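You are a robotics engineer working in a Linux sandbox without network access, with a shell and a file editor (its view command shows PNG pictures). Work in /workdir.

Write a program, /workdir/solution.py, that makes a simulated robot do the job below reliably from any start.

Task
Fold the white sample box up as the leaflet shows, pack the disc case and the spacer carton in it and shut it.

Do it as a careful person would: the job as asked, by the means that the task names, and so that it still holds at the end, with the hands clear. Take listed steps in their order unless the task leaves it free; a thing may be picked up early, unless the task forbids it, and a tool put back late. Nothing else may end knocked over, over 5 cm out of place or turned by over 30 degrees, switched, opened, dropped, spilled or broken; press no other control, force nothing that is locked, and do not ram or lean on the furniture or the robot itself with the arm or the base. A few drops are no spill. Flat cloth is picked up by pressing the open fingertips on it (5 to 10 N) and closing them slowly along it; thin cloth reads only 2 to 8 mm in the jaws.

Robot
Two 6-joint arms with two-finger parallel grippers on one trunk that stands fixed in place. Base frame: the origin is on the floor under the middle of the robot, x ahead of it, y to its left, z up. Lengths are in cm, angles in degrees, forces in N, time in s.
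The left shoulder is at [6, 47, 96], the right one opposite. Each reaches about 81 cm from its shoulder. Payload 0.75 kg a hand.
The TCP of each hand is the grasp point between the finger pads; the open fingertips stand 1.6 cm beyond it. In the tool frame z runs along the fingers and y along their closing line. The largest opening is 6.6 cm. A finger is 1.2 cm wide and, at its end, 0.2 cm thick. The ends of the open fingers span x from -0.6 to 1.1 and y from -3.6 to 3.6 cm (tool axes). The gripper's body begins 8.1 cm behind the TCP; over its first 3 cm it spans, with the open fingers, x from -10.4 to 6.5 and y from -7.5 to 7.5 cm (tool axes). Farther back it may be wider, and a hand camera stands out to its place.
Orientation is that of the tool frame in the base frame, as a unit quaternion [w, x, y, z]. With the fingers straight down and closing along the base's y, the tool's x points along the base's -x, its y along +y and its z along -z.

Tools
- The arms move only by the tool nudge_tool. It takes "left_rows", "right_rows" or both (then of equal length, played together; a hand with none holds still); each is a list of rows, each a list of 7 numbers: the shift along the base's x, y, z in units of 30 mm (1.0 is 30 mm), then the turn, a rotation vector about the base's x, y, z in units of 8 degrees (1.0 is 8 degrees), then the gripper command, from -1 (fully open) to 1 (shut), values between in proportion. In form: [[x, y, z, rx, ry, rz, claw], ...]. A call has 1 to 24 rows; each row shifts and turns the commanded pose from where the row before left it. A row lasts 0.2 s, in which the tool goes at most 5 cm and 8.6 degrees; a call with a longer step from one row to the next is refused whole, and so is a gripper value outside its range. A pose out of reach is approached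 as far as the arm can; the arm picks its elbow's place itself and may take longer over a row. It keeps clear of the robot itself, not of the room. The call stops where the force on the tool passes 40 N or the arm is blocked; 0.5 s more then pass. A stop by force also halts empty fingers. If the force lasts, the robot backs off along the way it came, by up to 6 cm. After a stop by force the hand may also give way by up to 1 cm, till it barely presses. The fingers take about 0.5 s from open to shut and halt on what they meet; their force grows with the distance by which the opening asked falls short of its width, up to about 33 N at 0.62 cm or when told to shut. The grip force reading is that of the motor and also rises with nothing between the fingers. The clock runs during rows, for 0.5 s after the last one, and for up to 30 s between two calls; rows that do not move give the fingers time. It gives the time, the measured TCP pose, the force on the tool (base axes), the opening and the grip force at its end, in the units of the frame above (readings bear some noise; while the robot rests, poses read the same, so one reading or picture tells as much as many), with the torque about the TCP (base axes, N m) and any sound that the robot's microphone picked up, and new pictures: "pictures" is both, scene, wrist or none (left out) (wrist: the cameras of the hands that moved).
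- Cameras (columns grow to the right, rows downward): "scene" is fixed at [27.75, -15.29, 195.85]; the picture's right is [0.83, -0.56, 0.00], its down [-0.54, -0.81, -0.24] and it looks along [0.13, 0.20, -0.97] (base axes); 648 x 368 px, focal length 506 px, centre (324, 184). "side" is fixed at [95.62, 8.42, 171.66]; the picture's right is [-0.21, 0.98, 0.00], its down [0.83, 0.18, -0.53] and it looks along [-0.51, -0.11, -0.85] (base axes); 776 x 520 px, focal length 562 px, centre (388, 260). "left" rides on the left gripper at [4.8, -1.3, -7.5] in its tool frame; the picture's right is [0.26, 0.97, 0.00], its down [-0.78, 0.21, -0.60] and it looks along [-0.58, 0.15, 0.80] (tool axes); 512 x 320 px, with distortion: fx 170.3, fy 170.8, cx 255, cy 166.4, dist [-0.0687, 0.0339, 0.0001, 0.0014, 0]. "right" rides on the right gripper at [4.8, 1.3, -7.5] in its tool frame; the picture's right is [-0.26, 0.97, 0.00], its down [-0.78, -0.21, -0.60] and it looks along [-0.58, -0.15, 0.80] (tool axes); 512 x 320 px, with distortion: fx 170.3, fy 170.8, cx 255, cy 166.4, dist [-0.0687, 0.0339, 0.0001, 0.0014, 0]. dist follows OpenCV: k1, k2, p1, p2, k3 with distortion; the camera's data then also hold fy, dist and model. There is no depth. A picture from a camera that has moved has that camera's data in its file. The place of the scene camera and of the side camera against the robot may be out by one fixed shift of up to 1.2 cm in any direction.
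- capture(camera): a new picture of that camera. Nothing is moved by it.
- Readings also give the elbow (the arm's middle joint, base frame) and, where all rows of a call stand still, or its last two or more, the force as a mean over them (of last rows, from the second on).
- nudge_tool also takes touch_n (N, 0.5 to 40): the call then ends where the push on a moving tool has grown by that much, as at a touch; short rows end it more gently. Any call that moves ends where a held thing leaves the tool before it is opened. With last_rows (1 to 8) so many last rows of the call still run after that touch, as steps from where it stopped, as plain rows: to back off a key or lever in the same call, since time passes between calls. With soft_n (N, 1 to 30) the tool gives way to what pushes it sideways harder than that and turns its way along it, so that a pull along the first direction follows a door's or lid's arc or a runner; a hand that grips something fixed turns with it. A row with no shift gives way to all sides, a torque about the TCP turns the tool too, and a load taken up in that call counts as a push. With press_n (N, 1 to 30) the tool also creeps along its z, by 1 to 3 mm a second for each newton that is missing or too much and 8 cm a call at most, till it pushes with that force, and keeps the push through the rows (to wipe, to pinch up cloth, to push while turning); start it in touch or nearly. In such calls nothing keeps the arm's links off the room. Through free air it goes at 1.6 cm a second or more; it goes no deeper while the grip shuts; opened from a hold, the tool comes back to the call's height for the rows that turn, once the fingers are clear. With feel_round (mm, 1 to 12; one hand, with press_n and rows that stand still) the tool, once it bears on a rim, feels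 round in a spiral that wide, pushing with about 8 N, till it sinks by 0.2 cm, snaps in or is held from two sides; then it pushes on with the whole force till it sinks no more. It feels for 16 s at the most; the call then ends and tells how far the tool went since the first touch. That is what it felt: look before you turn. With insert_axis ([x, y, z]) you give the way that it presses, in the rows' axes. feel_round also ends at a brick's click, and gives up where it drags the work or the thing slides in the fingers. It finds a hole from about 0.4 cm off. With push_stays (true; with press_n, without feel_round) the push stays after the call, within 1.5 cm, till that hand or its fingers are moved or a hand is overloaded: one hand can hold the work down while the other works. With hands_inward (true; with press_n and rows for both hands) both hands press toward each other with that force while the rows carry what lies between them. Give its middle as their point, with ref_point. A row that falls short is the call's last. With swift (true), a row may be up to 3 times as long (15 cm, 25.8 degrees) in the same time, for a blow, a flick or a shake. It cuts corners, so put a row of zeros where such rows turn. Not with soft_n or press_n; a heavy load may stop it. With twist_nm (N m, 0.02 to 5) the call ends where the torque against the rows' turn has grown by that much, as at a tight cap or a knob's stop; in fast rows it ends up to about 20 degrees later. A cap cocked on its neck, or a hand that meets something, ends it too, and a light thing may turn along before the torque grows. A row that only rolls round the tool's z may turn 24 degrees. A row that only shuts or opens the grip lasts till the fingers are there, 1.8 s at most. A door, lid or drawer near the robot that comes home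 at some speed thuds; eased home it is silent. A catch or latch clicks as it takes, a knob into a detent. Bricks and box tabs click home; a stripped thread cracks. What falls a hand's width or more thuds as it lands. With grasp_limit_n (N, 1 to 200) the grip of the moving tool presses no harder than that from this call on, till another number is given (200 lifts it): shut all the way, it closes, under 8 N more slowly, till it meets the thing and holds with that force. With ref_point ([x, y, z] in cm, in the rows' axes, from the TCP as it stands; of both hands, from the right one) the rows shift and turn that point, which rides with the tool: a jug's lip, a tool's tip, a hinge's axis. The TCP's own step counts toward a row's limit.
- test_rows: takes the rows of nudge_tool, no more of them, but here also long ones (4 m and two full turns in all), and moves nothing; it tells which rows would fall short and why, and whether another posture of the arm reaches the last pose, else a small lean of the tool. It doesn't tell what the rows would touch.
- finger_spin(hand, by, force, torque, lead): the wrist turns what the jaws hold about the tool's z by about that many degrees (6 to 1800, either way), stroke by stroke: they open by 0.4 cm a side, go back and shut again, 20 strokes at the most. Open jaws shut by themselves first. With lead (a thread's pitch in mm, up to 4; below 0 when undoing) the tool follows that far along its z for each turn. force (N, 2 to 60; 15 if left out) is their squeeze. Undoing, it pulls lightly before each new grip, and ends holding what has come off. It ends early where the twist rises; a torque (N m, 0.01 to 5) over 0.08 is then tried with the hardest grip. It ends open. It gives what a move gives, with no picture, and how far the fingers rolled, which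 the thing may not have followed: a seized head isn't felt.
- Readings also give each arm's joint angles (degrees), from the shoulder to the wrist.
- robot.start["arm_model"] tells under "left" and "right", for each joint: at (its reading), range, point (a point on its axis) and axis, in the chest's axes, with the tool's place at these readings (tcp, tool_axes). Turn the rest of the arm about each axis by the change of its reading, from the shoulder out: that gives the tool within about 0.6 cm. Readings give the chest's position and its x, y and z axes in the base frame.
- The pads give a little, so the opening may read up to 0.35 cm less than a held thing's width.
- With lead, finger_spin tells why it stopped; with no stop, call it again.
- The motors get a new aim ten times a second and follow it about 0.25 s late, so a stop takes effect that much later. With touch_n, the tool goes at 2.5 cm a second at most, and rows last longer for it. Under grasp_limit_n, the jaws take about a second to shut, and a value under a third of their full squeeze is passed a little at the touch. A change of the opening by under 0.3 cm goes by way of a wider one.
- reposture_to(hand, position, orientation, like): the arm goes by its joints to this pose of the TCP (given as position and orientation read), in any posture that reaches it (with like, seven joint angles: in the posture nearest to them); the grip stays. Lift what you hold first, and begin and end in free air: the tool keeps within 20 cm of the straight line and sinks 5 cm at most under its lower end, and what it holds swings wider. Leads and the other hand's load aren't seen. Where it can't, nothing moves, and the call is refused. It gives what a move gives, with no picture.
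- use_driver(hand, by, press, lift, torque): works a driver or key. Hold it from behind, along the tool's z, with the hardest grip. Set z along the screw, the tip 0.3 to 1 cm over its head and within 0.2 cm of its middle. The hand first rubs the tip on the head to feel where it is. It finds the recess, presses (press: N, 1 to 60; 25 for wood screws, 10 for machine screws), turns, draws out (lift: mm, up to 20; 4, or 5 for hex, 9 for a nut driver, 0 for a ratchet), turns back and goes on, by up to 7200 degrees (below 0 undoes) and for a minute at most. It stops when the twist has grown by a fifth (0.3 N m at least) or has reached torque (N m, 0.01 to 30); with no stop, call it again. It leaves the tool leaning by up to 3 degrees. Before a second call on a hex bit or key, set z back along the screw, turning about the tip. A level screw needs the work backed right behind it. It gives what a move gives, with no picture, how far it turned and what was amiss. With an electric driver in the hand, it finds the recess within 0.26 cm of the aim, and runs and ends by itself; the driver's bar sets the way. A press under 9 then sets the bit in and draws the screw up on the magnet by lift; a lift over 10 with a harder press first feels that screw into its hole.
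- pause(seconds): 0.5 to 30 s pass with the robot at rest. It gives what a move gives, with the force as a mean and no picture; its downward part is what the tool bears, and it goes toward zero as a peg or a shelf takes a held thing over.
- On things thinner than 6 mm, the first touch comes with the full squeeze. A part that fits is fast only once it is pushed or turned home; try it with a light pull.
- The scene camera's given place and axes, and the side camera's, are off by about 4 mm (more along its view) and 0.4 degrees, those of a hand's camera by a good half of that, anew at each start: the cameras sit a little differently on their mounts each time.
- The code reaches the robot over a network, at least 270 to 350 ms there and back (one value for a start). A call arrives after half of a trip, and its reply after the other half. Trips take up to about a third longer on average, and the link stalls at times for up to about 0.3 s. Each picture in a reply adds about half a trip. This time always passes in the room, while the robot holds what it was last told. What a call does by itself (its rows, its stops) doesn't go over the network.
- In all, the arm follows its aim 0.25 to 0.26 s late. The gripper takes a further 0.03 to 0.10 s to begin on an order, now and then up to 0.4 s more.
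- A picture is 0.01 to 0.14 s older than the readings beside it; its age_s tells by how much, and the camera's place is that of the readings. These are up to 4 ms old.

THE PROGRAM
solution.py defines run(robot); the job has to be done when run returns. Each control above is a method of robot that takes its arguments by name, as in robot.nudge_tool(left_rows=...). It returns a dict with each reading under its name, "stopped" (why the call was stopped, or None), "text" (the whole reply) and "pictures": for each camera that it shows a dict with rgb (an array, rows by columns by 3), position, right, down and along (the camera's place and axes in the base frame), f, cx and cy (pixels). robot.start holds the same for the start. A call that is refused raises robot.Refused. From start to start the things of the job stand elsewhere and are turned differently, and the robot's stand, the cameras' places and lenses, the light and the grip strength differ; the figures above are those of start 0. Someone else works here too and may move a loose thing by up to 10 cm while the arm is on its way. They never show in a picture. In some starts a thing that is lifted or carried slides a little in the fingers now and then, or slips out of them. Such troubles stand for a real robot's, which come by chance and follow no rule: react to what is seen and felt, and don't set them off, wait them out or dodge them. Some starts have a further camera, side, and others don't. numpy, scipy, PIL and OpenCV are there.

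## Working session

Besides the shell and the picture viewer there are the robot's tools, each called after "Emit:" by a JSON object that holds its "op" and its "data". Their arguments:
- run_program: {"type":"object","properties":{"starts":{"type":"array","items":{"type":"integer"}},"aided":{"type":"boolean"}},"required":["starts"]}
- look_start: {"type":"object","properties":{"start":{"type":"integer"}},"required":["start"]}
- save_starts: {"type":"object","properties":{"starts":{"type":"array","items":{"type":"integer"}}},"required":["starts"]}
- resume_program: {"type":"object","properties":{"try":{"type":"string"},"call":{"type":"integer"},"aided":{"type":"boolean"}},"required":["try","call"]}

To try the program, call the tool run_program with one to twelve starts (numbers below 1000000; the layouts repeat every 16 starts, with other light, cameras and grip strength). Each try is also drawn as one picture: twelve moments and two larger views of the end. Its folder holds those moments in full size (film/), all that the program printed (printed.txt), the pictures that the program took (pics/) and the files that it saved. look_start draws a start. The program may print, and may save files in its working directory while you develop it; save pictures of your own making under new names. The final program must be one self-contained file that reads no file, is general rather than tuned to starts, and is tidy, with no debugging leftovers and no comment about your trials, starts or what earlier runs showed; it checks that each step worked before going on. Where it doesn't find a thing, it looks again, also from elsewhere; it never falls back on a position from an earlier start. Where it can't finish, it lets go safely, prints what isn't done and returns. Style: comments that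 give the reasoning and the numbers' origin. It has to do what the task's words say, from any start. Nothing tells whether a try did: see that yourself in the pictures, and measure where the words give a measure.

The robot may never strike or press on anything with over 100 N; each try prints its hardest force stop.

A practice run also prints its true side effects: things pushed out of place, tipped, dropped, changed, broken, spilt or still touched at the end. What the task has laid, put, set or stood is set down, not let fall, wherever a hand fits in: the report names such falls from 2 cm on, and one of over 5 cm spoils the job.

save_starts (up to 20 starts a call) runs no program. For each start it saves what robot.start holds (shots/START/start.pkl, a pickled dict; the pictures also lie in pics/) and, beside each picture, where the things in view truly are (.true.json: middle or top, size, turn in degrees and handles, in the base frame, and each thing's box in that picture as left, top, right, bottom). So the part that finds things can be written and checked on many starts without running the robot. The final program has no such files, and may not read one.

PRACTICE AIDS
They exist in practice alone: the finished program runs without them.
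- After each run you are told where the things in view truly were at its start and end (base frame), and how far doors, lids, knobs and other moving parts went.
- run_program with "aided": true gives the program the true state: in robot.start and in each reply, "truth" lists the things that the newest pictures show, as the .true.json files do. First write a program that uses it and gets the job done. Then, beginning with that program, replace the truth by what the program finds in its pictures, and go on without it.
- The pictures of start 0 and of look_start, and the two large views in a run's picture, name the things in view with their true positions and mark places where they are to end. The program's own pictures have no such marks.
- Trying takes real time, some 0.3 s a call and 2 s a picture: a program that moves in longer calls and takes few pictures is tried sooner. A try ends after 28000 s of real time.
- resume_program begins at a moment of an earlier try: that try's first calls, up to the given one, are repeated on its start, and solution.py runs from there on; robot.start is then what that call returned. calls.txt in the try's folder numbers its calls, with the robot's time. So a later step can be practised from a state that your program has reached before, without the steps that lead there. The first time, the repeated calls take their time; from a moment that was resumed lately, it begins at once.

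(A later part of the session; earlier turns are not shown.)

```bash
cd /workdir; cat src/d_vision.py src/e_rig.py
```

```text
# ---------------------------------------------------------------- seeing

class View:
    """One picture with its camera's data; R and p are the camera's axes and place."""

    def __init__(self, name, picture):
        self.name = name
        self.rgb = np.asarray(picture["rgb"], np.float32)
        self.given = np.array([picture[k] for k in ("right", "down", "along")], float).T, vec(*picture["position"])
        self.R, self.p = self.given
        self.focal = vec(picture["f"], picture.get("fy", picture["f"]))
        self.centre = vec(picture["cx"], picture["cy"])
        self.dist = picture.get("dist", np.zeros(5))
        # Blue sets white board off best against brown wood. The robot is nearly black.
        blue = cv2.GaussianBlur(self.rgb[..., 2], (0, 0), 0.7)
        self.white = np.percentile(blue, 95)
        self.blue = blue
        smooth = cv2.GaussianBlur(self.rgb, (0, 0), 1)
        dark = smooth.max(2) + 1.5 * (smooth[..., 0] - smooth[..., 2]).clip(0) < 0.36 * self.white
        self.dark = cv2.dilate(dark.astype(np.uint8), np.ones((5, 5)))

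    def pixels(self, points):
        local = (points - self.p) @ self.R
        x, y = (np.clip(local[..., i] / np.maximum(local[..., 2], 0.1), -3, 3) for i in (0, 1))
        k1, k2, p1, p2, k3 = self.dist
        r2 = x * x + y * y
        s = 1 + r2 * (k1 + r2 * (k2 + r2 * k3))
        bent = x * s + 2 * p1 * x * y + p2 * (r2 + 2 * x * x), y * s + p1 * (r2 + 2 * y * y) + 2 * p2 * x * y
        return np.stack(bent, -1) * self.focal + self.centre

    def shows(self, uv, margin=3):
        return (uv > margin).all(-1) & (uv < vec(*self.rgb.shape[1::-1]) - 1 - margin).all(-1)

    def sample(self, image, uv, order=1):
        return map_coordinates(image, [uv[..., 1], uv[..., 0]], order=order, mode="nearest")


def make_finger_outline():
    """Points on the open fingers' outline near their tips, as the hand's camera sees it: place
    (from the point between the tips), direction of the edge, and a point inside that finger."""
    rows = []
    for s in (1, -1):
        for start, way in (((0.48, 3.54, 0), (0.44, 0.78, -2)), ((0.48, 3.3, 0), (-0.8, 0, 0)),
                           ((-0.48, 3.3, 0), (-0.87, 0.22, -2.5))):
            start, way = vec(*start) * [1, s, 1], vec(*way) * [1, s, 1]
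            rows += [(start + k * way, unit(way), vec(0, 3.7 * s, -1)) for k in np.linspace(0.2, 1, 7)]
    return np.array(rows).transpose(1, 0, 2)


FINGER_OUTLINE = make_finger_outline()


class Tracker:
    """A Kalman filter over the box, its hinges, the arms' joint errors and the cameras' mounts.

    It is fed with the distances between the edges of the modelled box and those in a picture.
    """

    STEP = 0.5      # px between the samples across an edge

    def __init__(self, arms):
        self.arms = arms
        degree = np.radians(1)
        self.play = vec(0.15, 0.15, 0.2, 0.5, 0.5, 0.6) * degree
        spreads = {"box": vec(1, 1, 0.3, 3 * degree), "hinges": np.full(len(HINGES), 0.2 * degree)}
        for hand in HANDS:
            spreads[hand + " zero"] = vec(1.5, 1, 1.5, 3.5, 3, 3) * degree
            spreads[hand + " play"] = self.play
            spreads[hand] = np.r_[[0.25] * 3, [0.2 * degree] * 3]
        for camera in ("scene", "side"):
            spreads[camera] = np.r_[[0.7] * 3, [0.3 * degree] * 3]
        ends = np.cumsum([len(s) for s in spreads.values()])
        self.at = {name: slice(end - len(s), end) for (name, s), end in zip(spreads.items(), ends)}
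        self.P = np.diag(np.concatenate(list(spreads.values())) ** 2)
        self.x = np.zeros(len(self.P))
        self.x[2] = TABLE
        self.seen_at = {hand: arms[hand].q.copy() for hand in HANDS}
        self.rng = np.random.default_rng(0)

    # -- what is believed

    def box(self):
        """Axes and origin of the box frame."""
        return turn(EZ * self.x[3]), self.x[:3].copy()

    def angles(self):
        return dict(zip(HINGES, np.degrees(self.x[self.at["hinges"]])))

    def index(self, hinge):
        return self.at["hinges"].start + HINGES.index(hinge)

    def placed(self, angles=None):
        """For each panel, the rotation and shift from flat coordinates to the base frame."""
        B, c = self.box()
        return {name: (B @ R, B @ t + c) for name, (R, t) in fold({**self.angles(), **(angles or {})}).items()}

    def expect(self, hinge, angle, spread):
        i = self.index(hinge)
        self.P[i, :] = self.P[:, i] = 0
        self.x[i], self.P[i, i] = np.radians(angle), np.radians(spread) ** 2

    def put(self, B, c):
        self.x[:2], self.x[3] = c[:2], np.arctan2(B[1, 0], B[0, 0])

    def disturb(self, shift, spin):
        """The box may have slid by about this much."""
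        self.P[[0, 1, 3], [0, 1, 3]] += vec(shift, shift, np.radians(spin)) ** 2

    def age(self, hand, least=0.0):
        """The play in the joints is taken up anew as an arm moves or is loaded."""
        q, part = self.arms[hand].q, self.at[hand + " play"]
        keep = np.exp(-np.degrees(np.linalg.norm(q - self.seen_at[hand])) / 60 - least)
        self.seen_at[hand] = q.copy()
        self.x[part] *= keep
        self.P[part, :] *= keep
        self.P[:, part] *= keep
        self.P[part, part] += np.diag(self.play ** 2 * (1 - keep ** 2))
        self.publish()

    def publish(self):
        for hand in HANDS:
            self.arms[hand].error = self.x[self.at[hand + " zero"]] + self.x[self.at[hand + " play"]]

    # -- measuring

    def aim(self, view):
        """Puts the view's camera where it is believed to be.

        Returns the twists (turn, shift at the origin) by which each state moves the camera.
        """
        twists = np.zeros((len(self.x), 6))
        R, p = view.given
        if view.name in HANDS:
            arm = self.arms[view.name]
            p0, R0 = arm.links(arm.q)[:2]
            p1, R1, axes, points = arm.links(arm.q + arm.error)
            R, p = R1 @ R0.T @ R, p1 + R1 @ R0.T @ (p - p0)
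            for part in (" zero", " play"):
                twists[self.at[view.name + part]] = np.hstack([axes, cross(points, axes)])
        mount = self.x[self.at[view.name]]
        view.R, view.p = R @ turn(mount[3:]), p + R @ mount[:3]
        twists[self.at[view.name]] = np.block([[np.zeros((3, 3)), R.T], [R.T, cross(view.p, R.T)]])
        return twists

    def outline(self, view, placed):
        """The visible marks: place, pixel, normal in the picture, panel, px per cm across them,
        and their kind (0: white against brown, 1: against another panel, 2: a dark line)."""
        X, R = marks(placed)
        out, up = np.einsum("nij,nj->ni", R, MARK_NORMAL), R[:, :, 2]
        # The cut faces are brown, so the white ends at the rim of the face turned to the camera.
        facing = ((view.p - X) * up).sum(1)
        rim = up * (CARD / 2 * np.sign(facing))[:, None]
        X = X + rim
        uv = view.pixels(X)
        tangent = view.pixels(X + 0.05 * cross(up, out)) - uv
        normal = tangent[:, ::-1] * [1, -1] / (np.linalg.norm(tangent, axis=1)[:, None] + 1e-9)
        scale = ((view.pixels(X + 0.05 * out) - uv) * normal).sum(1) / 0.05
        normal, scale = normal * np.sign(scale)[:, None], np.abs(scale)
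        line, distance = MARK_CREASE >= 0, np.linalg.norm(X - view.p, axis=1)
        flat = np.r_[True, np.abs(self.x[self.at["hinges"]]) < 0.1][MARK_CREASE]
        keep = np.flatnonzero(view.shows(uv) & ((X - view.p) @ view.R[:, 2] > 2) & (scale > 0.7)
                              & (np.abs(facing) > 0.1 * distance) & (~line | flat & (facing > 0) & (scale > 3.5)))
        margin = out[keep] * np.minimum(2.5 / scale[keep], 1.5)[:, None]
        within, beside = ((first_hit(placed, view.p, X[keep] + s * margin)[1] - 1) * distance[keep] for s in (-0.6, 1))
        free = (within > -0.3) & (beside > np.where(line[keep], -0.3, 0.6))
        cut = ((view.pixels(X - 2 * rim) - uv) * normal).sum(1)[keep]       # px of cut face in sight
        keep, kind = keep[free], np.where(line[keep], 2, np.isfinite(beside) & (cut < 0.9))[free]
        return X[keep], uv[keep], normal[keep], MARK_PANEL[keep], scale[keep], kind

    def gradients(self, view, twists, placed, X, uv, normal, panel):
        """How far each state moves each point across its edge, in px."""
        g = np.stack([((view.pixels(X + 0.01 * e) - uv) * normal).sum(1) / 0.01 for e in np.eye(3)], 1)
        lever = np.hstack([cross(X, g), g])
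        J = -lever @ twists.T
        J[:, :3] += g
        J[:, 3] += lever @ np.r_[EZ, cross(self.x[:3], EZ)]
        for name in HINGES:
            _, hinge, out, _ = PANELS[name]
            R, t = placed[name]
            axis = R @ cross(out, EZ)
            moved = np.isin(panel, [i for i, other in enumerate(NAMES) if name in chain(other)])
            J[:, self.index(name)] = moved * (lever @ np.r_[axis, cross(R @ hinge + t, axis)])
        return J

    def profiles(self, view, uv, normal, scale, kind, radius):
        """How clearly (1: well) each mark shows at each offset across it, out to radius px."""
        offsets = np.arange(-radius - 6, radius + 6.1, self.STEP)
        grid = uv[:, None] + normal[:, None] * offsets[:, None]
        along = normal[:, None, ::-1] * [1, -1]
        shade = sum(view.sample(view.blue, grid + k * along) for k in (-1.5, 0, 1.5)) / 3
        level = cv2.dilate(shade, np.ones((1, 13))) + 0.1 * view.white
        slope = -np.gradient(shade, self.STEP, axis=1) / level
        # Against wood the board is brighter by half or more; against board only shading differs.
        strength = np.where(kind[:, None] == 0, np.maximum(slope, 0) / 0.09, np.abs(slope) / 0.04)
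        for i in np.flatnonzero(kind == 2):     # a crease is 0.5 cm wide and about a tenth darker
            width = np.clip(0.17 * scale[i], 1, 3) / self.STEP
            strength[i] = np.maximum(gaussian_filter1d(shade[i], width, order=2), 0) * width ** 2 / level[i] / 0.02
        dark = (view.sample(view.dark, grid, 0) > 0) & (kind[:, None] < 2)
        strength[dark | ~view.shows(grid, 1)] = 0
        return offsets[12:-12], strength[:, 12:-12]

    def search(self, J, offsets, strength, root, prior):
        """The shift of the state, within its uncertainty, that lays most points on edges."""
        U, size, Vt = np.linalg.svd(J @ root, full_matrices=False)
        n = max(1, min(8, int((size > 0.5 * len(J) ** 0.5).sum())))
        moves, best = U[:, :n] * size[:n], np.zeros(n)
        rows = np.arange(len(J))
        for scale in (1.3, 0.6, 0.3, 0.15):
            blur = max(1.0, 0.22 * scale * size[0] / len(J) ** 0.5) / self.STEP
            field = cv2.dilate(np.minimum(strength, 1), np.ones((1, int(blur) | 1)))
            field = cv2.GaussianBlur(field, (2 * int(2 * blur) + 1, 1), blur)
            tries = best + scale * self.rng.standard_normal((1200, n))
            tries[0] = best
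            at = np.rint((tries @ moves.T - offsets[0]) / self.STEP).astype(int).clip(0, len(offsets) - 1)
            score = field[rows, at].sum(1) - 0.3 * ((tries + Vt[:n] @ prior) ** 2).sum(1)
            best = tries[score.argmax()]
        return Vt[:n].T @ best

    def find_fingers(self, view):
        """Tells where a hand's camera sits, from the outline of the open fingers in its picture."""
        arm, part = self.arms[view.name], self.at[view.name]
        if np.trace(self.P[part, part][:3, :3]) < 0.07 ** 2:
            return
        self.aim(view)
        p, R = arm.pose()
        X, along, core = (a @ R.T for a in FINGER_OUTLINE)
        X, shift = X + p, np.zeros(3)
        image = cv2.GaussianBlur(view.rgb.max(2), (0, 0), 0.6)
        for radius in (10, 7, 4, 2.5, 2):
            uv = view.pixels(X - view.R @ shift)
            normal = (view.pixels(X - view.R @ shift + 0.05 * along) - uv)[:, ::-1] * [1, -1]
            normal *= (np.sign(((uv - view.pixels(core + p - view.R @ shift)) * normal).sum(1))
                       / np.linalg.norm(normal, axis=1))[:, None]
            offsets = np.arange(-radius, radius + 0.1, 0.25)
            slope = np.gradient(view.sample(image, uv[:, None] + normal[:, None] * offsets[:, None], 3), axis=1)
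            miss, found = offsets[slope.argmax(1)], slope.max(1) > 0.02 * view.white
            J = np.stack([((view.pixels(X - view.R @ (shift + 0.01 * e)) - uv) * normal).sum(1) / 0.01 for e in np.eye(3)], 1)
            step = np.zeros(3)
            for _ in range(4):
                weight = found / (1 + ((miss - J @ step) / (radius / 5)) ** 2)
                H = J.T @ (J * weight[:, None]) + 4 * np.eye(3)
                step = np.linalg.solve(H, J.T @ (weight * miss))
            shift += step
        if (found & (np.abs(miss - J @ step) < 0.7)).mean() > 0.8:
            rows = np.eye(len(self.x))[part][:3]
            gain = self.P @ rows.T @ np.linalg.inv(rows @ self.P @ rows.T + np.linalg.inv(H) + 0.02 ** 2 * np.eye(3))
            self.x += gain @ shift
            self.P -= gain @ rows @ self.P
            self.publish()

    def update(self, view):
        """Fits the model to a picture. Returns the share of the expected edge points that were
        found, and their number; a fit that finds too few changes nothing."""
        if view.name in HANDS:
            self.age(view.name, 0.15)
        start = self.x.copy()
        values, vectors = np.linalg.eigh(self.P)
        root = vectors * np.sqrt(np.maximum(values, 0))
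        z = np.zeros(len(start))        # the change of the state, in standard deviations
        for radius in (None, None, 6, 4, 3, 2.5):
            twists, placed = self.aim(view), self.placed()
            X, uv, normal, panel, scale, kind = self.outline(view, placed)
            if len(X) < 15:
                found = np.zeros(0, bool)
                break
            J = self.gradients(view, twists, placed, X, uv, normal, panel)
            A = J @ root
            if radius is None:
                spread = np.linalg.norm(A, axis=1).mean()
                if spread > 1.2:
                    offsets, strength = self.profiles(view, uv, normal, scale, kind, int(min(70, 4 * spread + 4)))
                    z = z + self.search(J, offsets, strength, root, z)
            else:
                offsets, strength = self.profiles(view, uv, normal, scale, kind, radius)
                rows = np.arange(len(X))
                peak = (strength * np.exp(-0.5 * (offsets / radius) ** 2)).argmax(1).clip(1, len(offsets) - 2)
                for _ in range(2):
                    peak = (peak - 1 + strength[rows[:, None], peak[:, None] + [-1, 0, 1]].argmax(1)).clip(1, len(offsets) - 2)
                a, b, c = (strength[rows, peak + k] for k in (-1, 0, 1))
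                found = (b > 0.35) & (b >= a) & (b >= c) & (a > 0) & (c > 0)
                miss = offsets[peak] + self.STEP * 0.5 * (a - c) / np.minimum(a - 2 * b + c, -1e-9) * found
                step = np.zeros(len(z))
                for _ in range(5):
                    # Neighbouring points share their errors, so each counts as 1 px uncertain.
                    weight = found * np.minimum(b, 1) * np.where(kind == 0, 1, 0.4) / (1 + ((miss - A @ step) / (radius / 4)) ** 2)
                    H = A.T @ (A * weight[:, None]) + np.eye(len(z))
                    step = np.linalg.solve(H, A.T @ (weight * miss) - z)
                z = z + step
                found &= np.abs(miss - A @ step) < 1.2
            self.x = start + root @ z
            self.publish()
        clear = view.sample(view.dark, uv, 0) == 0
        share = found.sum() / max(1, clear.sum())
        self.last = uv, found, z
        if found.sum() < 20 or share < 0.45:
            self.x = start
            self.publish()
            self.aim(view)
            return 0.0, int(found.sum())
        self.P = root @ np.linalg.solve(H, root.T)
        self.aim(view)
        return share, int(found.sum())


    def support(self, view, hinge, angle):
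        """How well the edges that a hinge carries show where they would be at this angle."""
        _, uv, normal, panel, scale, kind = self.outline(view, self.placed({hinge: angle}))
        part = np.isin(panel, [i for i, name in enumerate(NAMES) if hinge in chain(name)]) & (view.sample(view.dark, uv, 0) == 0)
        if not part.any():
            return 0.0
        offsets, strength = self.profiles(view, uv[part], normal[part], scale[part], kind[part], 3)
        return ((np.minimum(strength, 1) * np.exp(-0.5 * (offsets / 2.5) ** 2)).max(1) - 0.4).sum()

    def scan(self, view, hinge, guess, spread):
        """A fit only finds edges near where they are expected. This tries a hinge's other angles."""
        now = self.angles()[hinge]
        angles = np.r_[now, np.arange(max(guess - 5 * spread, -20), min(guess + 5 * spread, 125), 1.5)]
        scores = np.array([self.support(view, hinge, a) for a in angles]) - 0.5 * ((angles - guess) / spread) ** 2
        self.scanned = angles, scores
        if scores.max() > scores[0] + 3 and abs(angles[scores.argmax()] - now) > 3:
            self.expect(hinge, angles[scores.argmax()], 2)
            self.update(view)

# ---------------------------------------------------------------- moving

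class Rig:
    """Both arms, the cameras and the tracker."""

    def __init__(self, robot):
        self.robot = robot
        self.arms = {hand: Arm(hand, robot.start) for hand in HANDS}
        self.tracker = Tracker(self.arms)
        self.reply = robot.start
        self.clicks = 0

    def take(self, reply):
        self.reply = reply
        self.clicks += sum(line.count("click") for line in reply["text"].splitlines() if line.startswith("heard"))
        for hand, arm in self.arms.items():
            arm.read(reply)
            self.tracker.age(hand)

    def resend(self, hand):
        """Gives a hand its aim anew. Rows are relative, and a stop puts the aims of both hands
        back to where the hands then are, which is known only to about a centimetre."""
        arm = self.arms[hand]
        p, R = arm.aim[:2]
        x, y, z, w = Rotation.from_matrix(R).as_quat().tolist()
        self.take(self.robot.reposture_to(hand=hand, position=(p - R @ TIP).tolist(), orientation=[w, x, y, z],
                                          like=np.insert(np.degrees(arm.q), 2, 0).tolist()))
        arm.sure = not self.reply["stopped"]

    def aims(self, hand, way, step=2.0):
        """Aims along waypoints (place, axes, opening, load); None keeps a value as it is."""
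        arm, aims = self.arms[hand], []
        for point in way:
            now = (*arm.target(), arm.opening, arm.load)
            p, R, opening, load = (b if a is None else a for a, b in zip([*point] + [None] * 4, now))
            spin = rotvec(R @ now[1].T)
            n = int(max(np.linalg.norm(p - now[0]) / step, np.degrees(np.linalg.norm(spin)) / min(7, 3.5 * step))) + 1
            for s in np.arange(1, n + 1) / n:
                q, _, spare = arm.ik(now[0] + s * (p - now[0]), turn(s * spin) @ now[1])
                q = arm.goal + (q - arm.error - arm.goal + np.pi) % (2 * np.pi) - np.pi
                if spare < 0:
                    raise Failed("a pose is out of the %s arm's reach" % hand)
                aims.append(arm.lead_to(q, now[2] + s * (opening - now[2]), now[3] + s * (load - now[3])))
        return aims + arm.lead_to_rest()

    def play(self, hand, aims, carrying=False, **options):
        """Sends aims as rows. Fingers that fold a flap touch and leave it as if they had lost a
        held thing; that stop is passed over unless the hand is carrying something."""
        arm = self.arms[hand]
        while aims:
            for each in HANDS:
                if not self.arms[each].sure:
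                    self.resend(each)
            legs = [rows_between(*pair) for pair in zip([arm.aim] + aims, aims[:24])]
            ends = np.cumsum([len(leg) for leg in legs])
            n = np.searchsorted(ends, 24, "right")
            self.take(self.robot.nudge_tool(**{hand + "_rows": sum(legs[:n], [])}, **options))
            stop = self.reply["stopped"]
            if stop:
                for each in HANDS:
                    self.arms[each].sure = False
                if carrying or "left the tool" not in stop:
                    arm.stay()
                    raise Stopped(stop)
                row = re.search(r"row (\d+)", stop)
                n = np.clip(np.searchsorted(ends, int(row[1]) if row else 24) + 1, 1, n)
            arm.sure &= "out of reach" not in self.reply["text"]
            arm.aim, aims = aims[n - 1], aims[n:]

    def move(self, hand, *way, step=2.0, **options):
        self.play(hand, self.aims(hand, way, step), **options)

    def withdraw(self, hand, opening=None):
        """Opens a hand a little and lifts it by 7 cm from wherever it has stopped."""
        arm = self.arms[hand]
        p, R = arm.pose()
        arm.opening = arm.gap
        self.move(hand, (p + 0.3 * EZ, R, min(OPEN, arm.gap + 1) if opening is None else opening, 0 * EZ), (), (p + 7 * EZ,))

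    def settle(self, hand, p=None, R=None, within=0.13):
        """Brings a hand in free air to rest at its target."""
        arm = self.arms[hand]
        p0, R0 = arm.target()
        p, R = p0 if p is None else p, R0 if R is None else R
        if np.linalg.norm(p - p0) > 0.02 or np.linalg.norm(R - R0) > 0.002:
            self.move(hand, (p, R))
        for _ in range(3):
            if np.linalg.norm(arm.pose()[0] - p) < within:
                break
            arm.learn()
            arm.goal = arm.q.copy()
            self.move(hand, (p, R))

    def look(self, camera):
        view = View(camera, self.robot.capture(camera=camera)["pictures"][camera])
        if camera in HANDS and self.arms[camera].gap > OPEN - 0.05 and not self.arms[camera].load.any():
            self.tracker.find_fingers(view)
        self.fit = self.tracker.update(view)
        return view
```

```bash
cd /workdir; cat src/f_plan.py src/g_ways.py
```

```text
# ---------------------------------------------------------------- planning

# The gripper as balls: centre (tool axes, from the point between the fingertips) and radius.
BODY = np.array([(0, 4.9, -12, 2.8), (0, -4.9, -12, 2.8), (0, 0, -12.5, 3.2), (-8.3, 0, -12.9, 3.2),
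                 (-4, 0, -14, 3), (4.4, 0, -9.8, 2.3), (0, 0, -17, 3.5), (0, 0, -22, 4)])
FINGERS = np.array([(0, s * 0.6 * r, z, r) for s in (1, -1) for z, r in ((-0.7, 0.6), (-3, 1.2), (-6.5, 1.9))])
RADII = np.r_[FINGERS[:, 3], BODY[:, 3], [3.8] * 6, 4.5]      # the last seven: forearm and elbow
IS_BODY = slice(len(FINGERS), len(FINGERS) + len(BODY))
DOWN = frame(-EZ, EY)


def hand_balls(p, R, gap):
    """Centres of the balls of fingers and gripper, for one pose or an array of them."""
    apart = np.r_[np.sign(FINGERS[:, 1]), np.zeros(len(BODY))][:, None] * EY / 2
    local = np.vstack([FINGERS, BODY])[:, :3] + apart * np.asarray(gap)[..., None, None]
    return p[..., None, :] + local @ np.swapaxes(R, -1, -2)


def arm_balls(hand, elbow):
    wrist = hand[..., -1:, :]
    return np.concatenate([hand, wrist + (elbow[..., None, :] - wrist) * np.arange(1, 8)[:, None] / 7], -2)


def between(a, b):
    """The least clearance between two arms, each given as the centres of its balls."""
    distance = np.linalg.norm(a[..., :, None, :] - b[..., None, :, :], axis=-1)
    return (distance - RADII[:, None] - RADII).min((-1, -2))


class Solid:
    """A convex obstacle, as the planes (normal, offset) that bound it in its own frame."""

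    def __init__(self, planes, centre=np.zeros(3), axes=np.eye(3)):
        planes = np.array(planes, float)
        planes /= np.linalg.norm(planes[:, :3], axis=1)[:, None]
        self.normals = planes[:, :3] @ axes.T
        self.offsets = planes[:, 3] + self.normals @ centre

    @classmethod
    def block(cls, size, centre, axes=np.eye(3)):
        return cls([(*(s * e), half) for e, half in zip(np.eye(3), vec(*size) / 2) for s in (1, -1)], centre, axes)

    def distance(self, points):
        return (points @ self.normals.T - self.offsets).max(-1)


# The robot's own platform, which carries the arms, and the column under it.
TRUNK = {"platform": Solid.block((60, 140, 8), vec(-10, 0, 88)), "column": Solid.block((22, 22, 84), vec(0, 0, 42))}


class Role:
    """The ways in which one hand could do its part of a step.

    Each way is a cost, its settings, and the poses (place, axes, opening) that it passes in the
    box frame. Ways on which the gripper would meet the table or a standing panel are dropped.
    beside tells a helping hand which of the other hand's poses it has to keep clear of.
    """

    def __init__(self, ways, angles, beside=slice(None, None, 2), hands=HANDS):
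        self.beside, self.hands = beside, hands
        p, R, gap = (np.array([[pose[i] for pose in poses] for _, _, poses in ways]) for i in range(3))
        balls, walls = hand_balls(p, R, gap), standing(angles)[::2]
        body, radii = balls[:, :, IS_BODY], RADII[IS_BODY]
        keep = np.flatnonzero((body[..., 2] - radii).min((1, 2)) > 0.6)
        keep = [i for i in keep if not len(walls) or (cdist(body[i].reshape(-1, 3), walls).min(1)
                                                      .reshape(-1, len(radii)) > radii + 0.3).all()]
        self.p, self.R, self.balls = p[keep], R[keep], balls[keep]
        self.cost = np.array([ways[i][0] for i in keep], float)
        self.settings = [ways[i][1] for i in keep]


class Planner(Rig):
    """Chooses hands and postures, and takes the hands there without meeting anything."""

    def __init__(self, robot):
        super().__init__(robot)
        self.solids = dict(TRUNK)
        self.table = None       # the part of its top that has been seen, as a Solid

    def clearance(self, balls, radii=RADII, ignore=()):
        return np.min([(solid.distance(balls) - radii).min(-1) for name, solid in self.solids.items() if name not in ignore], 0)

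    def options(self, hand, role, box, least, ignore):
        """The ways that this hand can take with the box at that place: index, cost and balls."""
        arm, (B, c) = self.arms[hand], box
        q, elbow, reach = arm.ik(role.p @ B.T + c, B @ role.R)
        q = q - arm.error
        low = np.maximum(arm.limits[:, 0] + 0.12, [-9, -9, -9, -9, 0.3, -9])    # a straight wrist is singular
        # What is to spare, in cm; a radian at a joint counts as 12.
        spare = np.minimum(reach - 0.7, 12 * np.minimum(q - low, arm.limits[:, 1] - 0.12 - q).min(-1)).min(-1)
        index = np.flatnonzero((hand in role.hands) & (spare > least) & (np.abs(np.diff(q, axis=1)).max((1, 2), initial=0) < 2))
        balls = arm_balls(role.balls[index] @ B.T + c, elbow[index])
        spare = np.minimum(spare[index], self.clearance(balls, ignore=ignore).min(-1, initial=99) - 0.8)
        # A finger that presses on the blank needs the table under it.
        over = -self.table.distance(balls[:, :, [0, 3]]).min(-1)
        spare = np.minimum(spare, np.where(role.p[index, :, 2] < 0.5, over, 99).min(-1, initial=99))
        cost = role.cost[index] + 3 * np.exp(-spare / 2) + 0.2 * np.abs(q[index, :, 3]).mean(1)
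        order = [i for i in np.argsort(cost) if spare[i] > least]
        return index[order], cost[order], balls[order]

    def plan(self, roles, box=None, least=0.0, ignore=()):
        """The cheapest (hand, settings) for each role, or None. One hand takes the first role. The
        other one takes the rest, and keeps still at each one's last pose while the first works."""
        box, found = box or self.tracker.box(), []
        for worker, helper in (HANDS, HANDS[::-1]):
            index, cost, balls = self.options(worker, roles[0], box, least, ignore)
            helps = [self.options(helper, role, box, least, ignore) for role in roles[1:] if len(index)]
            for i in range(min(len(index), 12 if helps else 1) if all(len(h[0]) for h in helps) else 0):
                total, chosen = cost[i], [(worker, roles[0].settings[index[i]])]
                for role, (index2, cost2, balls2) in zip(roles[1:], helps):
                    apart = between(balls[i, None, role.beside], balls2[:60, -1:]).min(1)
                    costs = np.where(apart > 1.5, cost2[:60] + 3 * np.exp(1 - apart / 2), np.inf)
                    total += costs.min()
                    chosen.append((helper, role.settings[index2[costs.argmin()]]))
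                if total < np.inf:
                    found.append((total, chosen))
        return min(found, key=lambda f: f[0])[1] if found else None

    def world(self, p=None, R=None, opening=None, load=None):
        """A waypoint given in the box frame, in the base frame."""
        B, c = self.tracker.box()
        return (None if p is None else c + B @ p, None if R is None else B @ R, opening, None if load is None else B @ load)

    def local(self, hand):
        B, c = self.tracker.box()
        p, R = self.arms[hand].pose()
        return (p - c) @ B, B.T @ R

    def go(self, hand, *way, **options):
        self.move(hand, *(self.world(*point) for point in way), **options)

    def balls(self, hand, q):
        arm = self.arms[hand]
        p, R, _, points = arm.links(q + arm.error)
        return arm_balls(hand_balls(p, R, arm.gap), points[..., 2, :])

    def room(self, hand, route):
        """Along a route of postures, the clearance from solids, other arm, table and box."""
        arm, other = self.arms[hand], HANDS[hand == "left"]
        p, R = arm.links(route + arm.error)[:2]
        balls = self.balls(hand, route)
        points = np.concatenate([balls, p[:, None] + arm.held @ R.transpose(0, 2, 1)], 1)
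        radii = np.r_[RADII, np.zeros(len(arm.held))]
        B, c = self.tracker.box()
        walls = cdist(((points - c) @ B).reshape(-1, 3), self.walls).min(1, initial=99).reshape(points.shape[:2])
        return np.array([self.clearance(points, radii), between(balls, self.balls(other, self.arms[other].q)) - 1.5,
                         (points[..., 2] - radii).min(1) - TABLE - 1.5, (walls - radii).min(1)])

    def travel(self, hand, p, R, opening=None):
        """Goes to a pose by the joints. Routes by way of two more postures are tried, shortest
        first, for one that passes everything by 2.5 cm, or near its ends by as much as they do."""
        arm = self.arms[hand]
        goal, _, reach = arm.ik(p, R)
        if reach < 0:
            raise Failed("a pose is out of the %s arm's reach" % hand)
        first, goal = arm.goal, goal - arm.error
        self.walls = standing(self.tracker.angles())[::2]
        ends = self.room(hand, np.array([first, goal])) - 0.4
        rng = self.tracker.rng
        lifts = [(0, 0), (0.06, 0), (0.12, 0), (0.25, 0), (0.45, 0.2), (0.7, 0.4), (0.5, 0.7), (1, 0.8)]
        detours = [np.tile(vec(0, -lift, tuck, 0, 0, 0), (2, 1)) for lift, tuck in lifts]
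        detours += [size * (vec(0, -0.6, 0.3, 0, 0, 0) + vec(0.4, 0.3, 0.4, 0.3, 0.3, 0) * rng.standard_normal((2, 6)))
                    for size in np.linspace(0.2, 1.2, 250)]
        least = np.inf
        for detour in detours:
            corners = [first, first + detour[0], goal + detour[1], goal]
            route = np.vstack([np.linspace(a, b, int(np.abs(b - a).max() / 0.09) + 2)[1:]
                               for a, b in zip(corners, corners[1:]) if np.abs(b - a).max() > 0] or [goal])
            beyond = np.maximum(arm.limits[:, 0] - route, route - arm.limits[:, 1]).max()
            wanted = np.minimum(*(ends[:, [i]] + 5 * np.abs(route - q).max(1) for i, q in enumerate((first, goal)))).clip(None, 2.5)
            lack = (wanted - self.room(hand, route)).max(1).clip(0).sum() + 50 * max(0, beyond)
            if lack < least:
                least, best = lack, route
            if not lack:
                break
        if least > 3:
            raise Failed("the %s hand finds no free way" % hand)
        self.lack = least
        opening = arm.opening if opening is None else opening
        self.play(hand, [arm.lead_to(q, opening, np.zeros(3)) for q in best] + arm.lead_to_rest(), carrying=len(arm.held) > 0)

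    def park(self, *hands):
        """High beside its own shoulder, a hand is out of the cameras' and the other hand's way."""
        for hand in hands:
            arm = self.arms[hand]
            p = arm.shoulder + vec(21, -8 * np.sign(arm.shoulder[1]), 9)
            if np.linalg.norm(arm.pose()[0] - p) > 3:
                self.travel(hand, p, DOWN, OPEN)

# ---------------------------------------------------------------- the hands' poses at the box

SIDES = ("left side", "right side")
EARS = tuple(f"{side} {end} ear" for end in ("back", "front") for side in ("left", "right"))
LID_FLAPS = ("tuck", "left wing", "right wing")
HOVER = 7.0
LID_UP = 82     # how far the back wall and the lid are raised before packing; they sink back to about 45
HELD = 85       # a side is held at this angle while its ear is folded: past 92 the ear scrapes the blank
# For each kind of flap: its depth, where along its hinge it has that depth, and how far inside
# the hinge the planted fingertip stands (for the inner wall: on the narrow top of the wall).
EDGES = {"side": (5.11, np.arange(-7, 7.1, 1.75), 1.05), "inner": (4.94, (0,), 0.4),
         "wing": (4.32, np.arange(20.5, 28.6, 2), 1.2), "tuck": (4.31, np.arange(-6, 6.1, 2), 1.2)}


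def edge_of(flap):
    return EDGES[flap.split()[-1]]


def straddle(flap, settings, inset, tilt, gap, lift=0.0):
    """The pose with one fingertip planted inset inside a flap's hinge, and the other one a gap
    away toward the flap, raised by the angle tilt."""
    along, lean, flip = settings
    _, hinge, out, _ = PANELS[flap]
    axis = cross(out, EZ)
    planted = hinge * (1 - np.abs(axis)) + along * np.abs(axis) - inset * out + (CARD / 2 + lift) * EZ
    R = rot(axis, tilt) @ rot(out, lean) @ frame(-EZ, flip * out)
    corner = 0.48 * R[:, 0] * -np.sign(R[2, 0]) if lean else 0      # a leaning tip stands on its corner
    return planted + flip * R[:, 1] * gap / 2 - corner, R, gap


def straddle_role(flap, angles):
    _, spots, inset = edge_of(flap)
    stations = (inset, 0, OPEN, HOVER), (inset, 0, OPEN), (inset, 20, 6), (inset, 40, 5), (5.5, 0, OPEN), (5.5, 42, 4), (4, 42, 3)
    return Role([(0.1 * abs(along - np.mean(spots)) + 0.2 * abs(lean), s, [straddle(flap, s, *at) for at in stations])
                 for along in spots for lean in (0, -8, 8) for flip in (1, -1) for s in [(along, lean, flip)]], angles)


def pinch_pose(settings, angles, lift=0.0):
    """The fingers on both faces of an upright flap, 2.2 cm down from its edge."""
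    flap, along, lean, flip = settings
    (depth, _, _), (_, hinge, out, _), (M, t) = edge_of(flap), PANELS[flap], fold(angles)[flap]
    axis = np.abs(cross(out, EZ))
    p = M @ (hinge * (1 - axis) + along * axis + (depth - 2.2) * out) + t
    return p + lift * EZ, M @ rot(EZ, lean) @ frame(-out, flip * EZ)


def pinch_role(flaps, angles):
    """Pinches near the box's middle come first; they keep 3 cm off the ends of a flap's edge."""
    ways = []
    for flap in flaps:
        middle = np.mean(edge_of(flap)[1])
        for along in middle + (vec(-2.5, 0, 2.5) if "wing" in flap else vec(-5, -2.5, 0, 2.5, 5)):
            for s in [(flap, along, lean, flip) for lean in (0, -15, 15, -30, 30) for flip in (1, -1)]:
                poses = [(*pinch_pose(s, angles, lift), 3) for lift in (5, 0)]
                ways.append((abs(s[2]) / 20 + np.linalg.norm(poses[1][0]) / 8, s, poses))
    return Role(ways, angles)


def hold_role(spots, gap, angles):
    """Both fingertips pressed on the blank at one of the spots (x, y, cost)."""
    ways = []
    for x, y, cost in spots:
        for yaw in range(0, 360, 30):
            for lean in (0, -18, 18, -33, 33):
                R = rot(EZ, yaw) @ rot(EY, lean) @ DOWN
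                p = vec(x, y, CARD + 0.48 * abs(R[2, 0]))
                fingers = hand_balls(p, R, gap)[:len(FINGERS)]
                if (cdist(fingers, standing(angles)).min(1, initial=9) > FINGERS[:, 3] + 0.5).all():
                    ways.append((cost + abs(lean) / 30, (p, R, gap), [(p + HOVER * EZ, R, gap), (p, R, gap)]))
    return Role(ways, angles)


def against(point, normal, R, top):
    """The pose in which the shut fingers, tips near point, just touch a panel through that point
    from the side that its normal points to. The panel ends at the height top."""
    corners = np.array([(x, y, 0) for x in (-0.48, 0.48) for y in (-0.24, 0.24)]) @ R.T
    flanks = np.array([(x, y, -1) for x in (-0.35, 0.22) for y in (-0.39, 0.39)]) @ R.T
    rims = corners + flanks * ((top - point[2] - corners[:, 2]) / flanks[:, 2]).clip(0)[:, None]
    return point - normal * (np.vstack([corners, rims]) @ normal).min(), R, 0.0


def ear_pose(ear, R, side, angle, lift=0.0):
    """The shut fingers on the outer face of an ear that is folded by angle."""
    M, t = fold({PANELS[ear][0]: side, ear: angle})[ear]
    _, hinge, out, _ = PANELS[ear]
    point, top = (M @ vec(np.sign(hinge[0]) * x, hinge[1] + 3.7 * out[1], 0) + t for x in (12.5, 14.07))
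    p, R, gap = against(point, -M[:, 2], R, top[2])
    return p + lift * EZ, R, gap


def ear_role(ear, angles):
    ways = []
    for lean, toward in [(0, 0)] + [(lean, toward) for lean in (15, 28) for toward in range(0, 360, 45)]:
        for yaw in range(0, 360, 60):
            R = rot(rot(EZ, toward) @ EX, lean) @ rot(EZ, yaw) @ DOWN
            stations = (-60, 4), (-60, 0), (0, 0), (45, 0), (90, 0), (150, 0), (70, 4)
            ways.append((lean / 12, R, [ear_pose(ear, R, HELD, *at) for at in stations]))
    return Role(ways, angles)


def front_pose(settings, u, z, tilt, gap):
    """The outer fingertip u in front of the front wall's hinge at the height z, with the hand
    leaning outward by tilt, so that the inner fingertip is the higher one."""
    along, lean, flip = settings
    R = rot(EX, tilt) @ rot(EY, lean) @ frame(-EZ, flip * EY)
    return vec(along, -9.15 - u, z + 0.48 * abs(R[2, 0])) + flip * R[:, 1] * gap / 2, R, gap


def spoke(radius, angle, side=0.0):
    """A point (u, z) on the front wall's outer face, or side farther out, when it stands at angle."""
    c, s = np.cos(np.radians(angle)), np.sin(np.radians(angle))
    return radius * vec(c, s) + (CARD / 2 + side) * vec(s, -c) + vec(0, CARD / 2)


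def front_pinch(settings, angle, lift=0.0):
    """The shut fingers on the standing inner wall, which is a handle on the front wall."""
    tilt = np.radians(0.75 * angle)
    u, z = spoke(5.78, angle, -CARD / 2) + 2.7 * vec(-np.sin(tilt), np.cos(tilt))
    return front_pose(settings, u, z + lift, -np.degrees(tilt), 0)


def front_lift(settings, angle):
    """The outer finger as a ramp under the front wall. Its face stands at 63 degrees, so up to
    that angle it carries the wall's end, and from there on the fingertip does."""
    u, z = spoke(4.2, angle) if angle > 63 else spoke(5.9, angle) - np.interp(angle, (10, 45), (0.6, 1.7)) * vec(0.45, 0.89)
    return front_pose(settings, u, max(z, 0.35), 32, OPEN)


def front_roll(settings, angle):
    """The outer fingertip on the front wall, and the inner one on the inner wall when that has
    been rolled over by angle (180: home). The two hinges act like one between them. The front
    wall is kept short of upright at first, lest it get between sides that still lean outward."""
    front, lever = np.interp(angle, (130, 165), (84, 90)), np.interp(angle, (110, 150), (3.4, 4.0))
    c, s = np.cos(np.radians(angle)), np.sin(np.radians(angle))
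    inner = spoke(5.55, front, -np.interp(angle, (140, 180), (0.35, 0.84))) + lever * vec(-s, c) + CARD / 2 * vec(c, s)
    tilt = np.interp(angle, (75, 85, 110, 130), (32, 27, 14, 0))
    u, z = spoke(inner[1] + (inner[0] - 0.5) * np.tan(np.radians(tilt)), front)
    gap = (u - inner[0]) / np.cos(np.radians(tilt))
    return front_pose(settings, u, inner[1] - gap * np.sin(np.radians(tilt)), tilt, gap)


def front_settings():
    """Only in the middle can the inner finger pass between the ears."""
    return [(abs(lean) / 8, (0, lean, flip)) for lean in (0, -10, 10, -20, 20) for flip in (1, -1)]


def raise_role(angles):
    return Role([(cost, s, [front_pinch(s, 0, 5), front_pinch(s, 0), front_pinch(s, 20), front_pinch(s, 42)])
                 for cost, s in front_settings()], angles)


def front_role(angles):
    return Role([(cost, s, [front_pose(s, 7, HOVER, 32, OPEN), front_pose(s, 7, 0.4, 32, OPEN), front_lift(s, 45), front_lift(s, 90),
                            front_roll(s, 120), front_roll(s, 180), front_pose(s, 1, HOVER, 0, 3)]) for cost, s in front_settings()], angles)


def latch_role(angles):
    """The shut fingers on the top of the rolled wall, with their flat ends across it."""
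    ways = []
    for x in (-7, -5.5, 5.5, 7):
        for lean in (0, 15, 28, 40):
            for across in (0, -15, 15):
                for flip in (1, -1):
                    R = rot(EX, across) @ rot(EY, lean * np.sign(x)) @ frame(-EZ, flip * EX)
                    p = vec(x, -8.7, 5.39 + 0.24 * abs(R[2, 1]) + 0.3 * abs(R[2, 0]))
                    ways.append((lean / 25 + abs(across) / 15, (p, R), [(p + 4 * EZ, R, 0), (p, R, 0)]))
    return Role(ways, angles, slice(-2, -1))


def lid_angles(total):
    """Lifted by its far end, the lid bends mostly at the foot of the back wall."""
    return {"back": 0.85 * total, "lid": 0.15 * total}


def lid_pinch(settings, total, lift=0.0):
    """The fingers on a wing of the lid when that has risen by total. The hand follows only part
    of the turn; the wing swivels between the pads."""
    wing, first, last, flip = settings
    M, t = fold({**lid_angles(total), wing: 90})[wing]
    R = rot(EX, first + (last - first) * total / LID_UP) @ frame(-EZ, flip * EX)
    return M @ vec(10.9 * PANELS[wing][2][0], 24.5, CARD / 2) + t + lift * M[:, 0] * PANELS[wing][2][0], R


def lift_role(angles):
    return Role([(abs(first) / 30 + abs(last - 25) / 20, s, [(*lid_pinch(s, *at), 3) for at in ((0, 5), (0, 0), (40, 0), (45, 4), (LID_UP, 0))])
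                 for wing in LID_FLAPS[1:] for first in (0, -15, 15) for last in (15, 25, 35) for flip in (1, -1)
                 for s in [(wing, first, last, flip)]], angles)


def lid_push(settings, total, back=0.0):
    """The shut fingers behind the lid when that has turned by total, or so far back from there.

    While the lid overhangs, their flank pushes its end. Then their tips slide down to 6 cm from
    its hinge, which brings the back wall upright before the wings enter, and out again."""
    x, R = settings
    M, t = fold({"back": min(total, 90), "lid": max(total - 90, 0)})["lid"]
    if total < 88:
        end = M @ vec(x, 31.6, 0) + t
        p = against(end - 3 * EZ, EY, R, end[2])[0] + back * EY
    else:
        along = np.interp(total, (90, 104, 114, 128, 143), (14, 9, 6.2, 6.2, 9.5))
        p = M @ vec(x, 14.27 + along, -back - np.abs(M[:, 2] @ R) @ (0.48, 0.24, 0)) + t
    return p, R, 0.0


def shut_role(angles):
    ways = []
    for x in (0, -4):
        for lean in (22, 32):
            for side in (0, -15):
                for yaw in (0, 90, 180, 270):
                    s = x, rot(EX, -lean) @ rot(EY, side) @ rot(EZ, -yaw) @ DOWN
                    ways.append((abs(x) / 8 + abs(side) / 15, s, [lid_push(s, *at) for at in ((35, 3), (60, 0), (90, 0), (130, 0), (150, 0), (175, 0))]))
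    return Role(ways, angles, slice(None))


def steady_role(angles):
    """The shut fingers on top of the front wall, with the gripper outside the lid's sweep."""
    ways = []
    for x in (0, -4, 4):
        for lean in (15, 25, 35):
            for side in (0, -15):
                for yaw in (90, 270):
                    R = rot(EX, lean) @ rot(EY, side) @ rot(EZ, yaw) @ DOWN
                    p = vec(x, -8.9, 5.39 + np.abs(R[2, :2]) @ (0.48, 0.24)) + 0.3 * np.sign(R[1, 0]) * R[:, 0] * [1, 1, 0]
                    if (np.hypot(*(hand_balls(p, R, 0)[IS_BODY, 1:] - (9.15, 5.27)).T) > RADII[IS_BODY] + 18.3).all():
                        ways.append((abs(x) / 8 + abs(side) / 15 + lean / 40, (p, R, 0.0), [(p + HOVER * EZ, R, 0), (p, R, 0)]))
    return Role(ways, angles)


def grasp_pose(settings, lift=0.0):
    """The fingers across the middle of a thing that lies along x. The hand may lean only about
    the closing line, since both pads have to reach down its sides."""
    lean, spin = settings
    R = rot(EZ, spin) @ DOWN @ rot(EY, lean)
    return (0.75 + 0.48 * abs(R[2, 0]) + lift) * EZ, R


def grasp_role(leans, angles, spot=np.zeros(3), lift=4.0, hands=HANDS):
    return Role([(abs(lean) / 15, s, [(spot + p, R, OPEN) for p, R in (grasp_pose(s, lift), grasp_pose(s))])
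                 for lean in leans for spin in (0, 180) for s in [(lean, spin)]], angles, hands=hands)


def make_roles():
    """For each step, in the leaflet's order, what it asks of one hand or of two."""
    angles, roles = dict.fromkeys(SIDES, 90), {}
    for side in SIDES:
        roles[side] = [straddle_role(side, {**angles, side: 0})]
    for ear in EARS:
        roles[ear] = [ear_role(ear, angles), pinch_role([PANELS[ear][0]], angles)]
        angles[ear] = 85
    roles["inner"] = [straddle_role("inner", angles)]
    on_floor = hold_role([(x, y, abs(y - 3.5)) for x in (-2, 0, 2) for y in (2.5, 4, 5.5)], 2.0, angles)
    roles["raise"] = [raise_role(angles), on_floor]
    roles["front"] = [front_role(angles), on_floor, latch_role(angles)]
    angles.update(front=90, top=90, inner=90)
    for flap in LID_FLAPS:
        roles[flap] = [straddle_role(flap, angles)]
        angles[flap] = 95
    roles["back"] = [lift_role(angles), hold_role([(x, y, abs(y + 2) / 3) for x in (-3, 0, 3) for y in (-4, -2, 0)], 2.0, angles)]
    roles["lid"] = [shut_role(angles), steady_role(angles)]
    return roles
```

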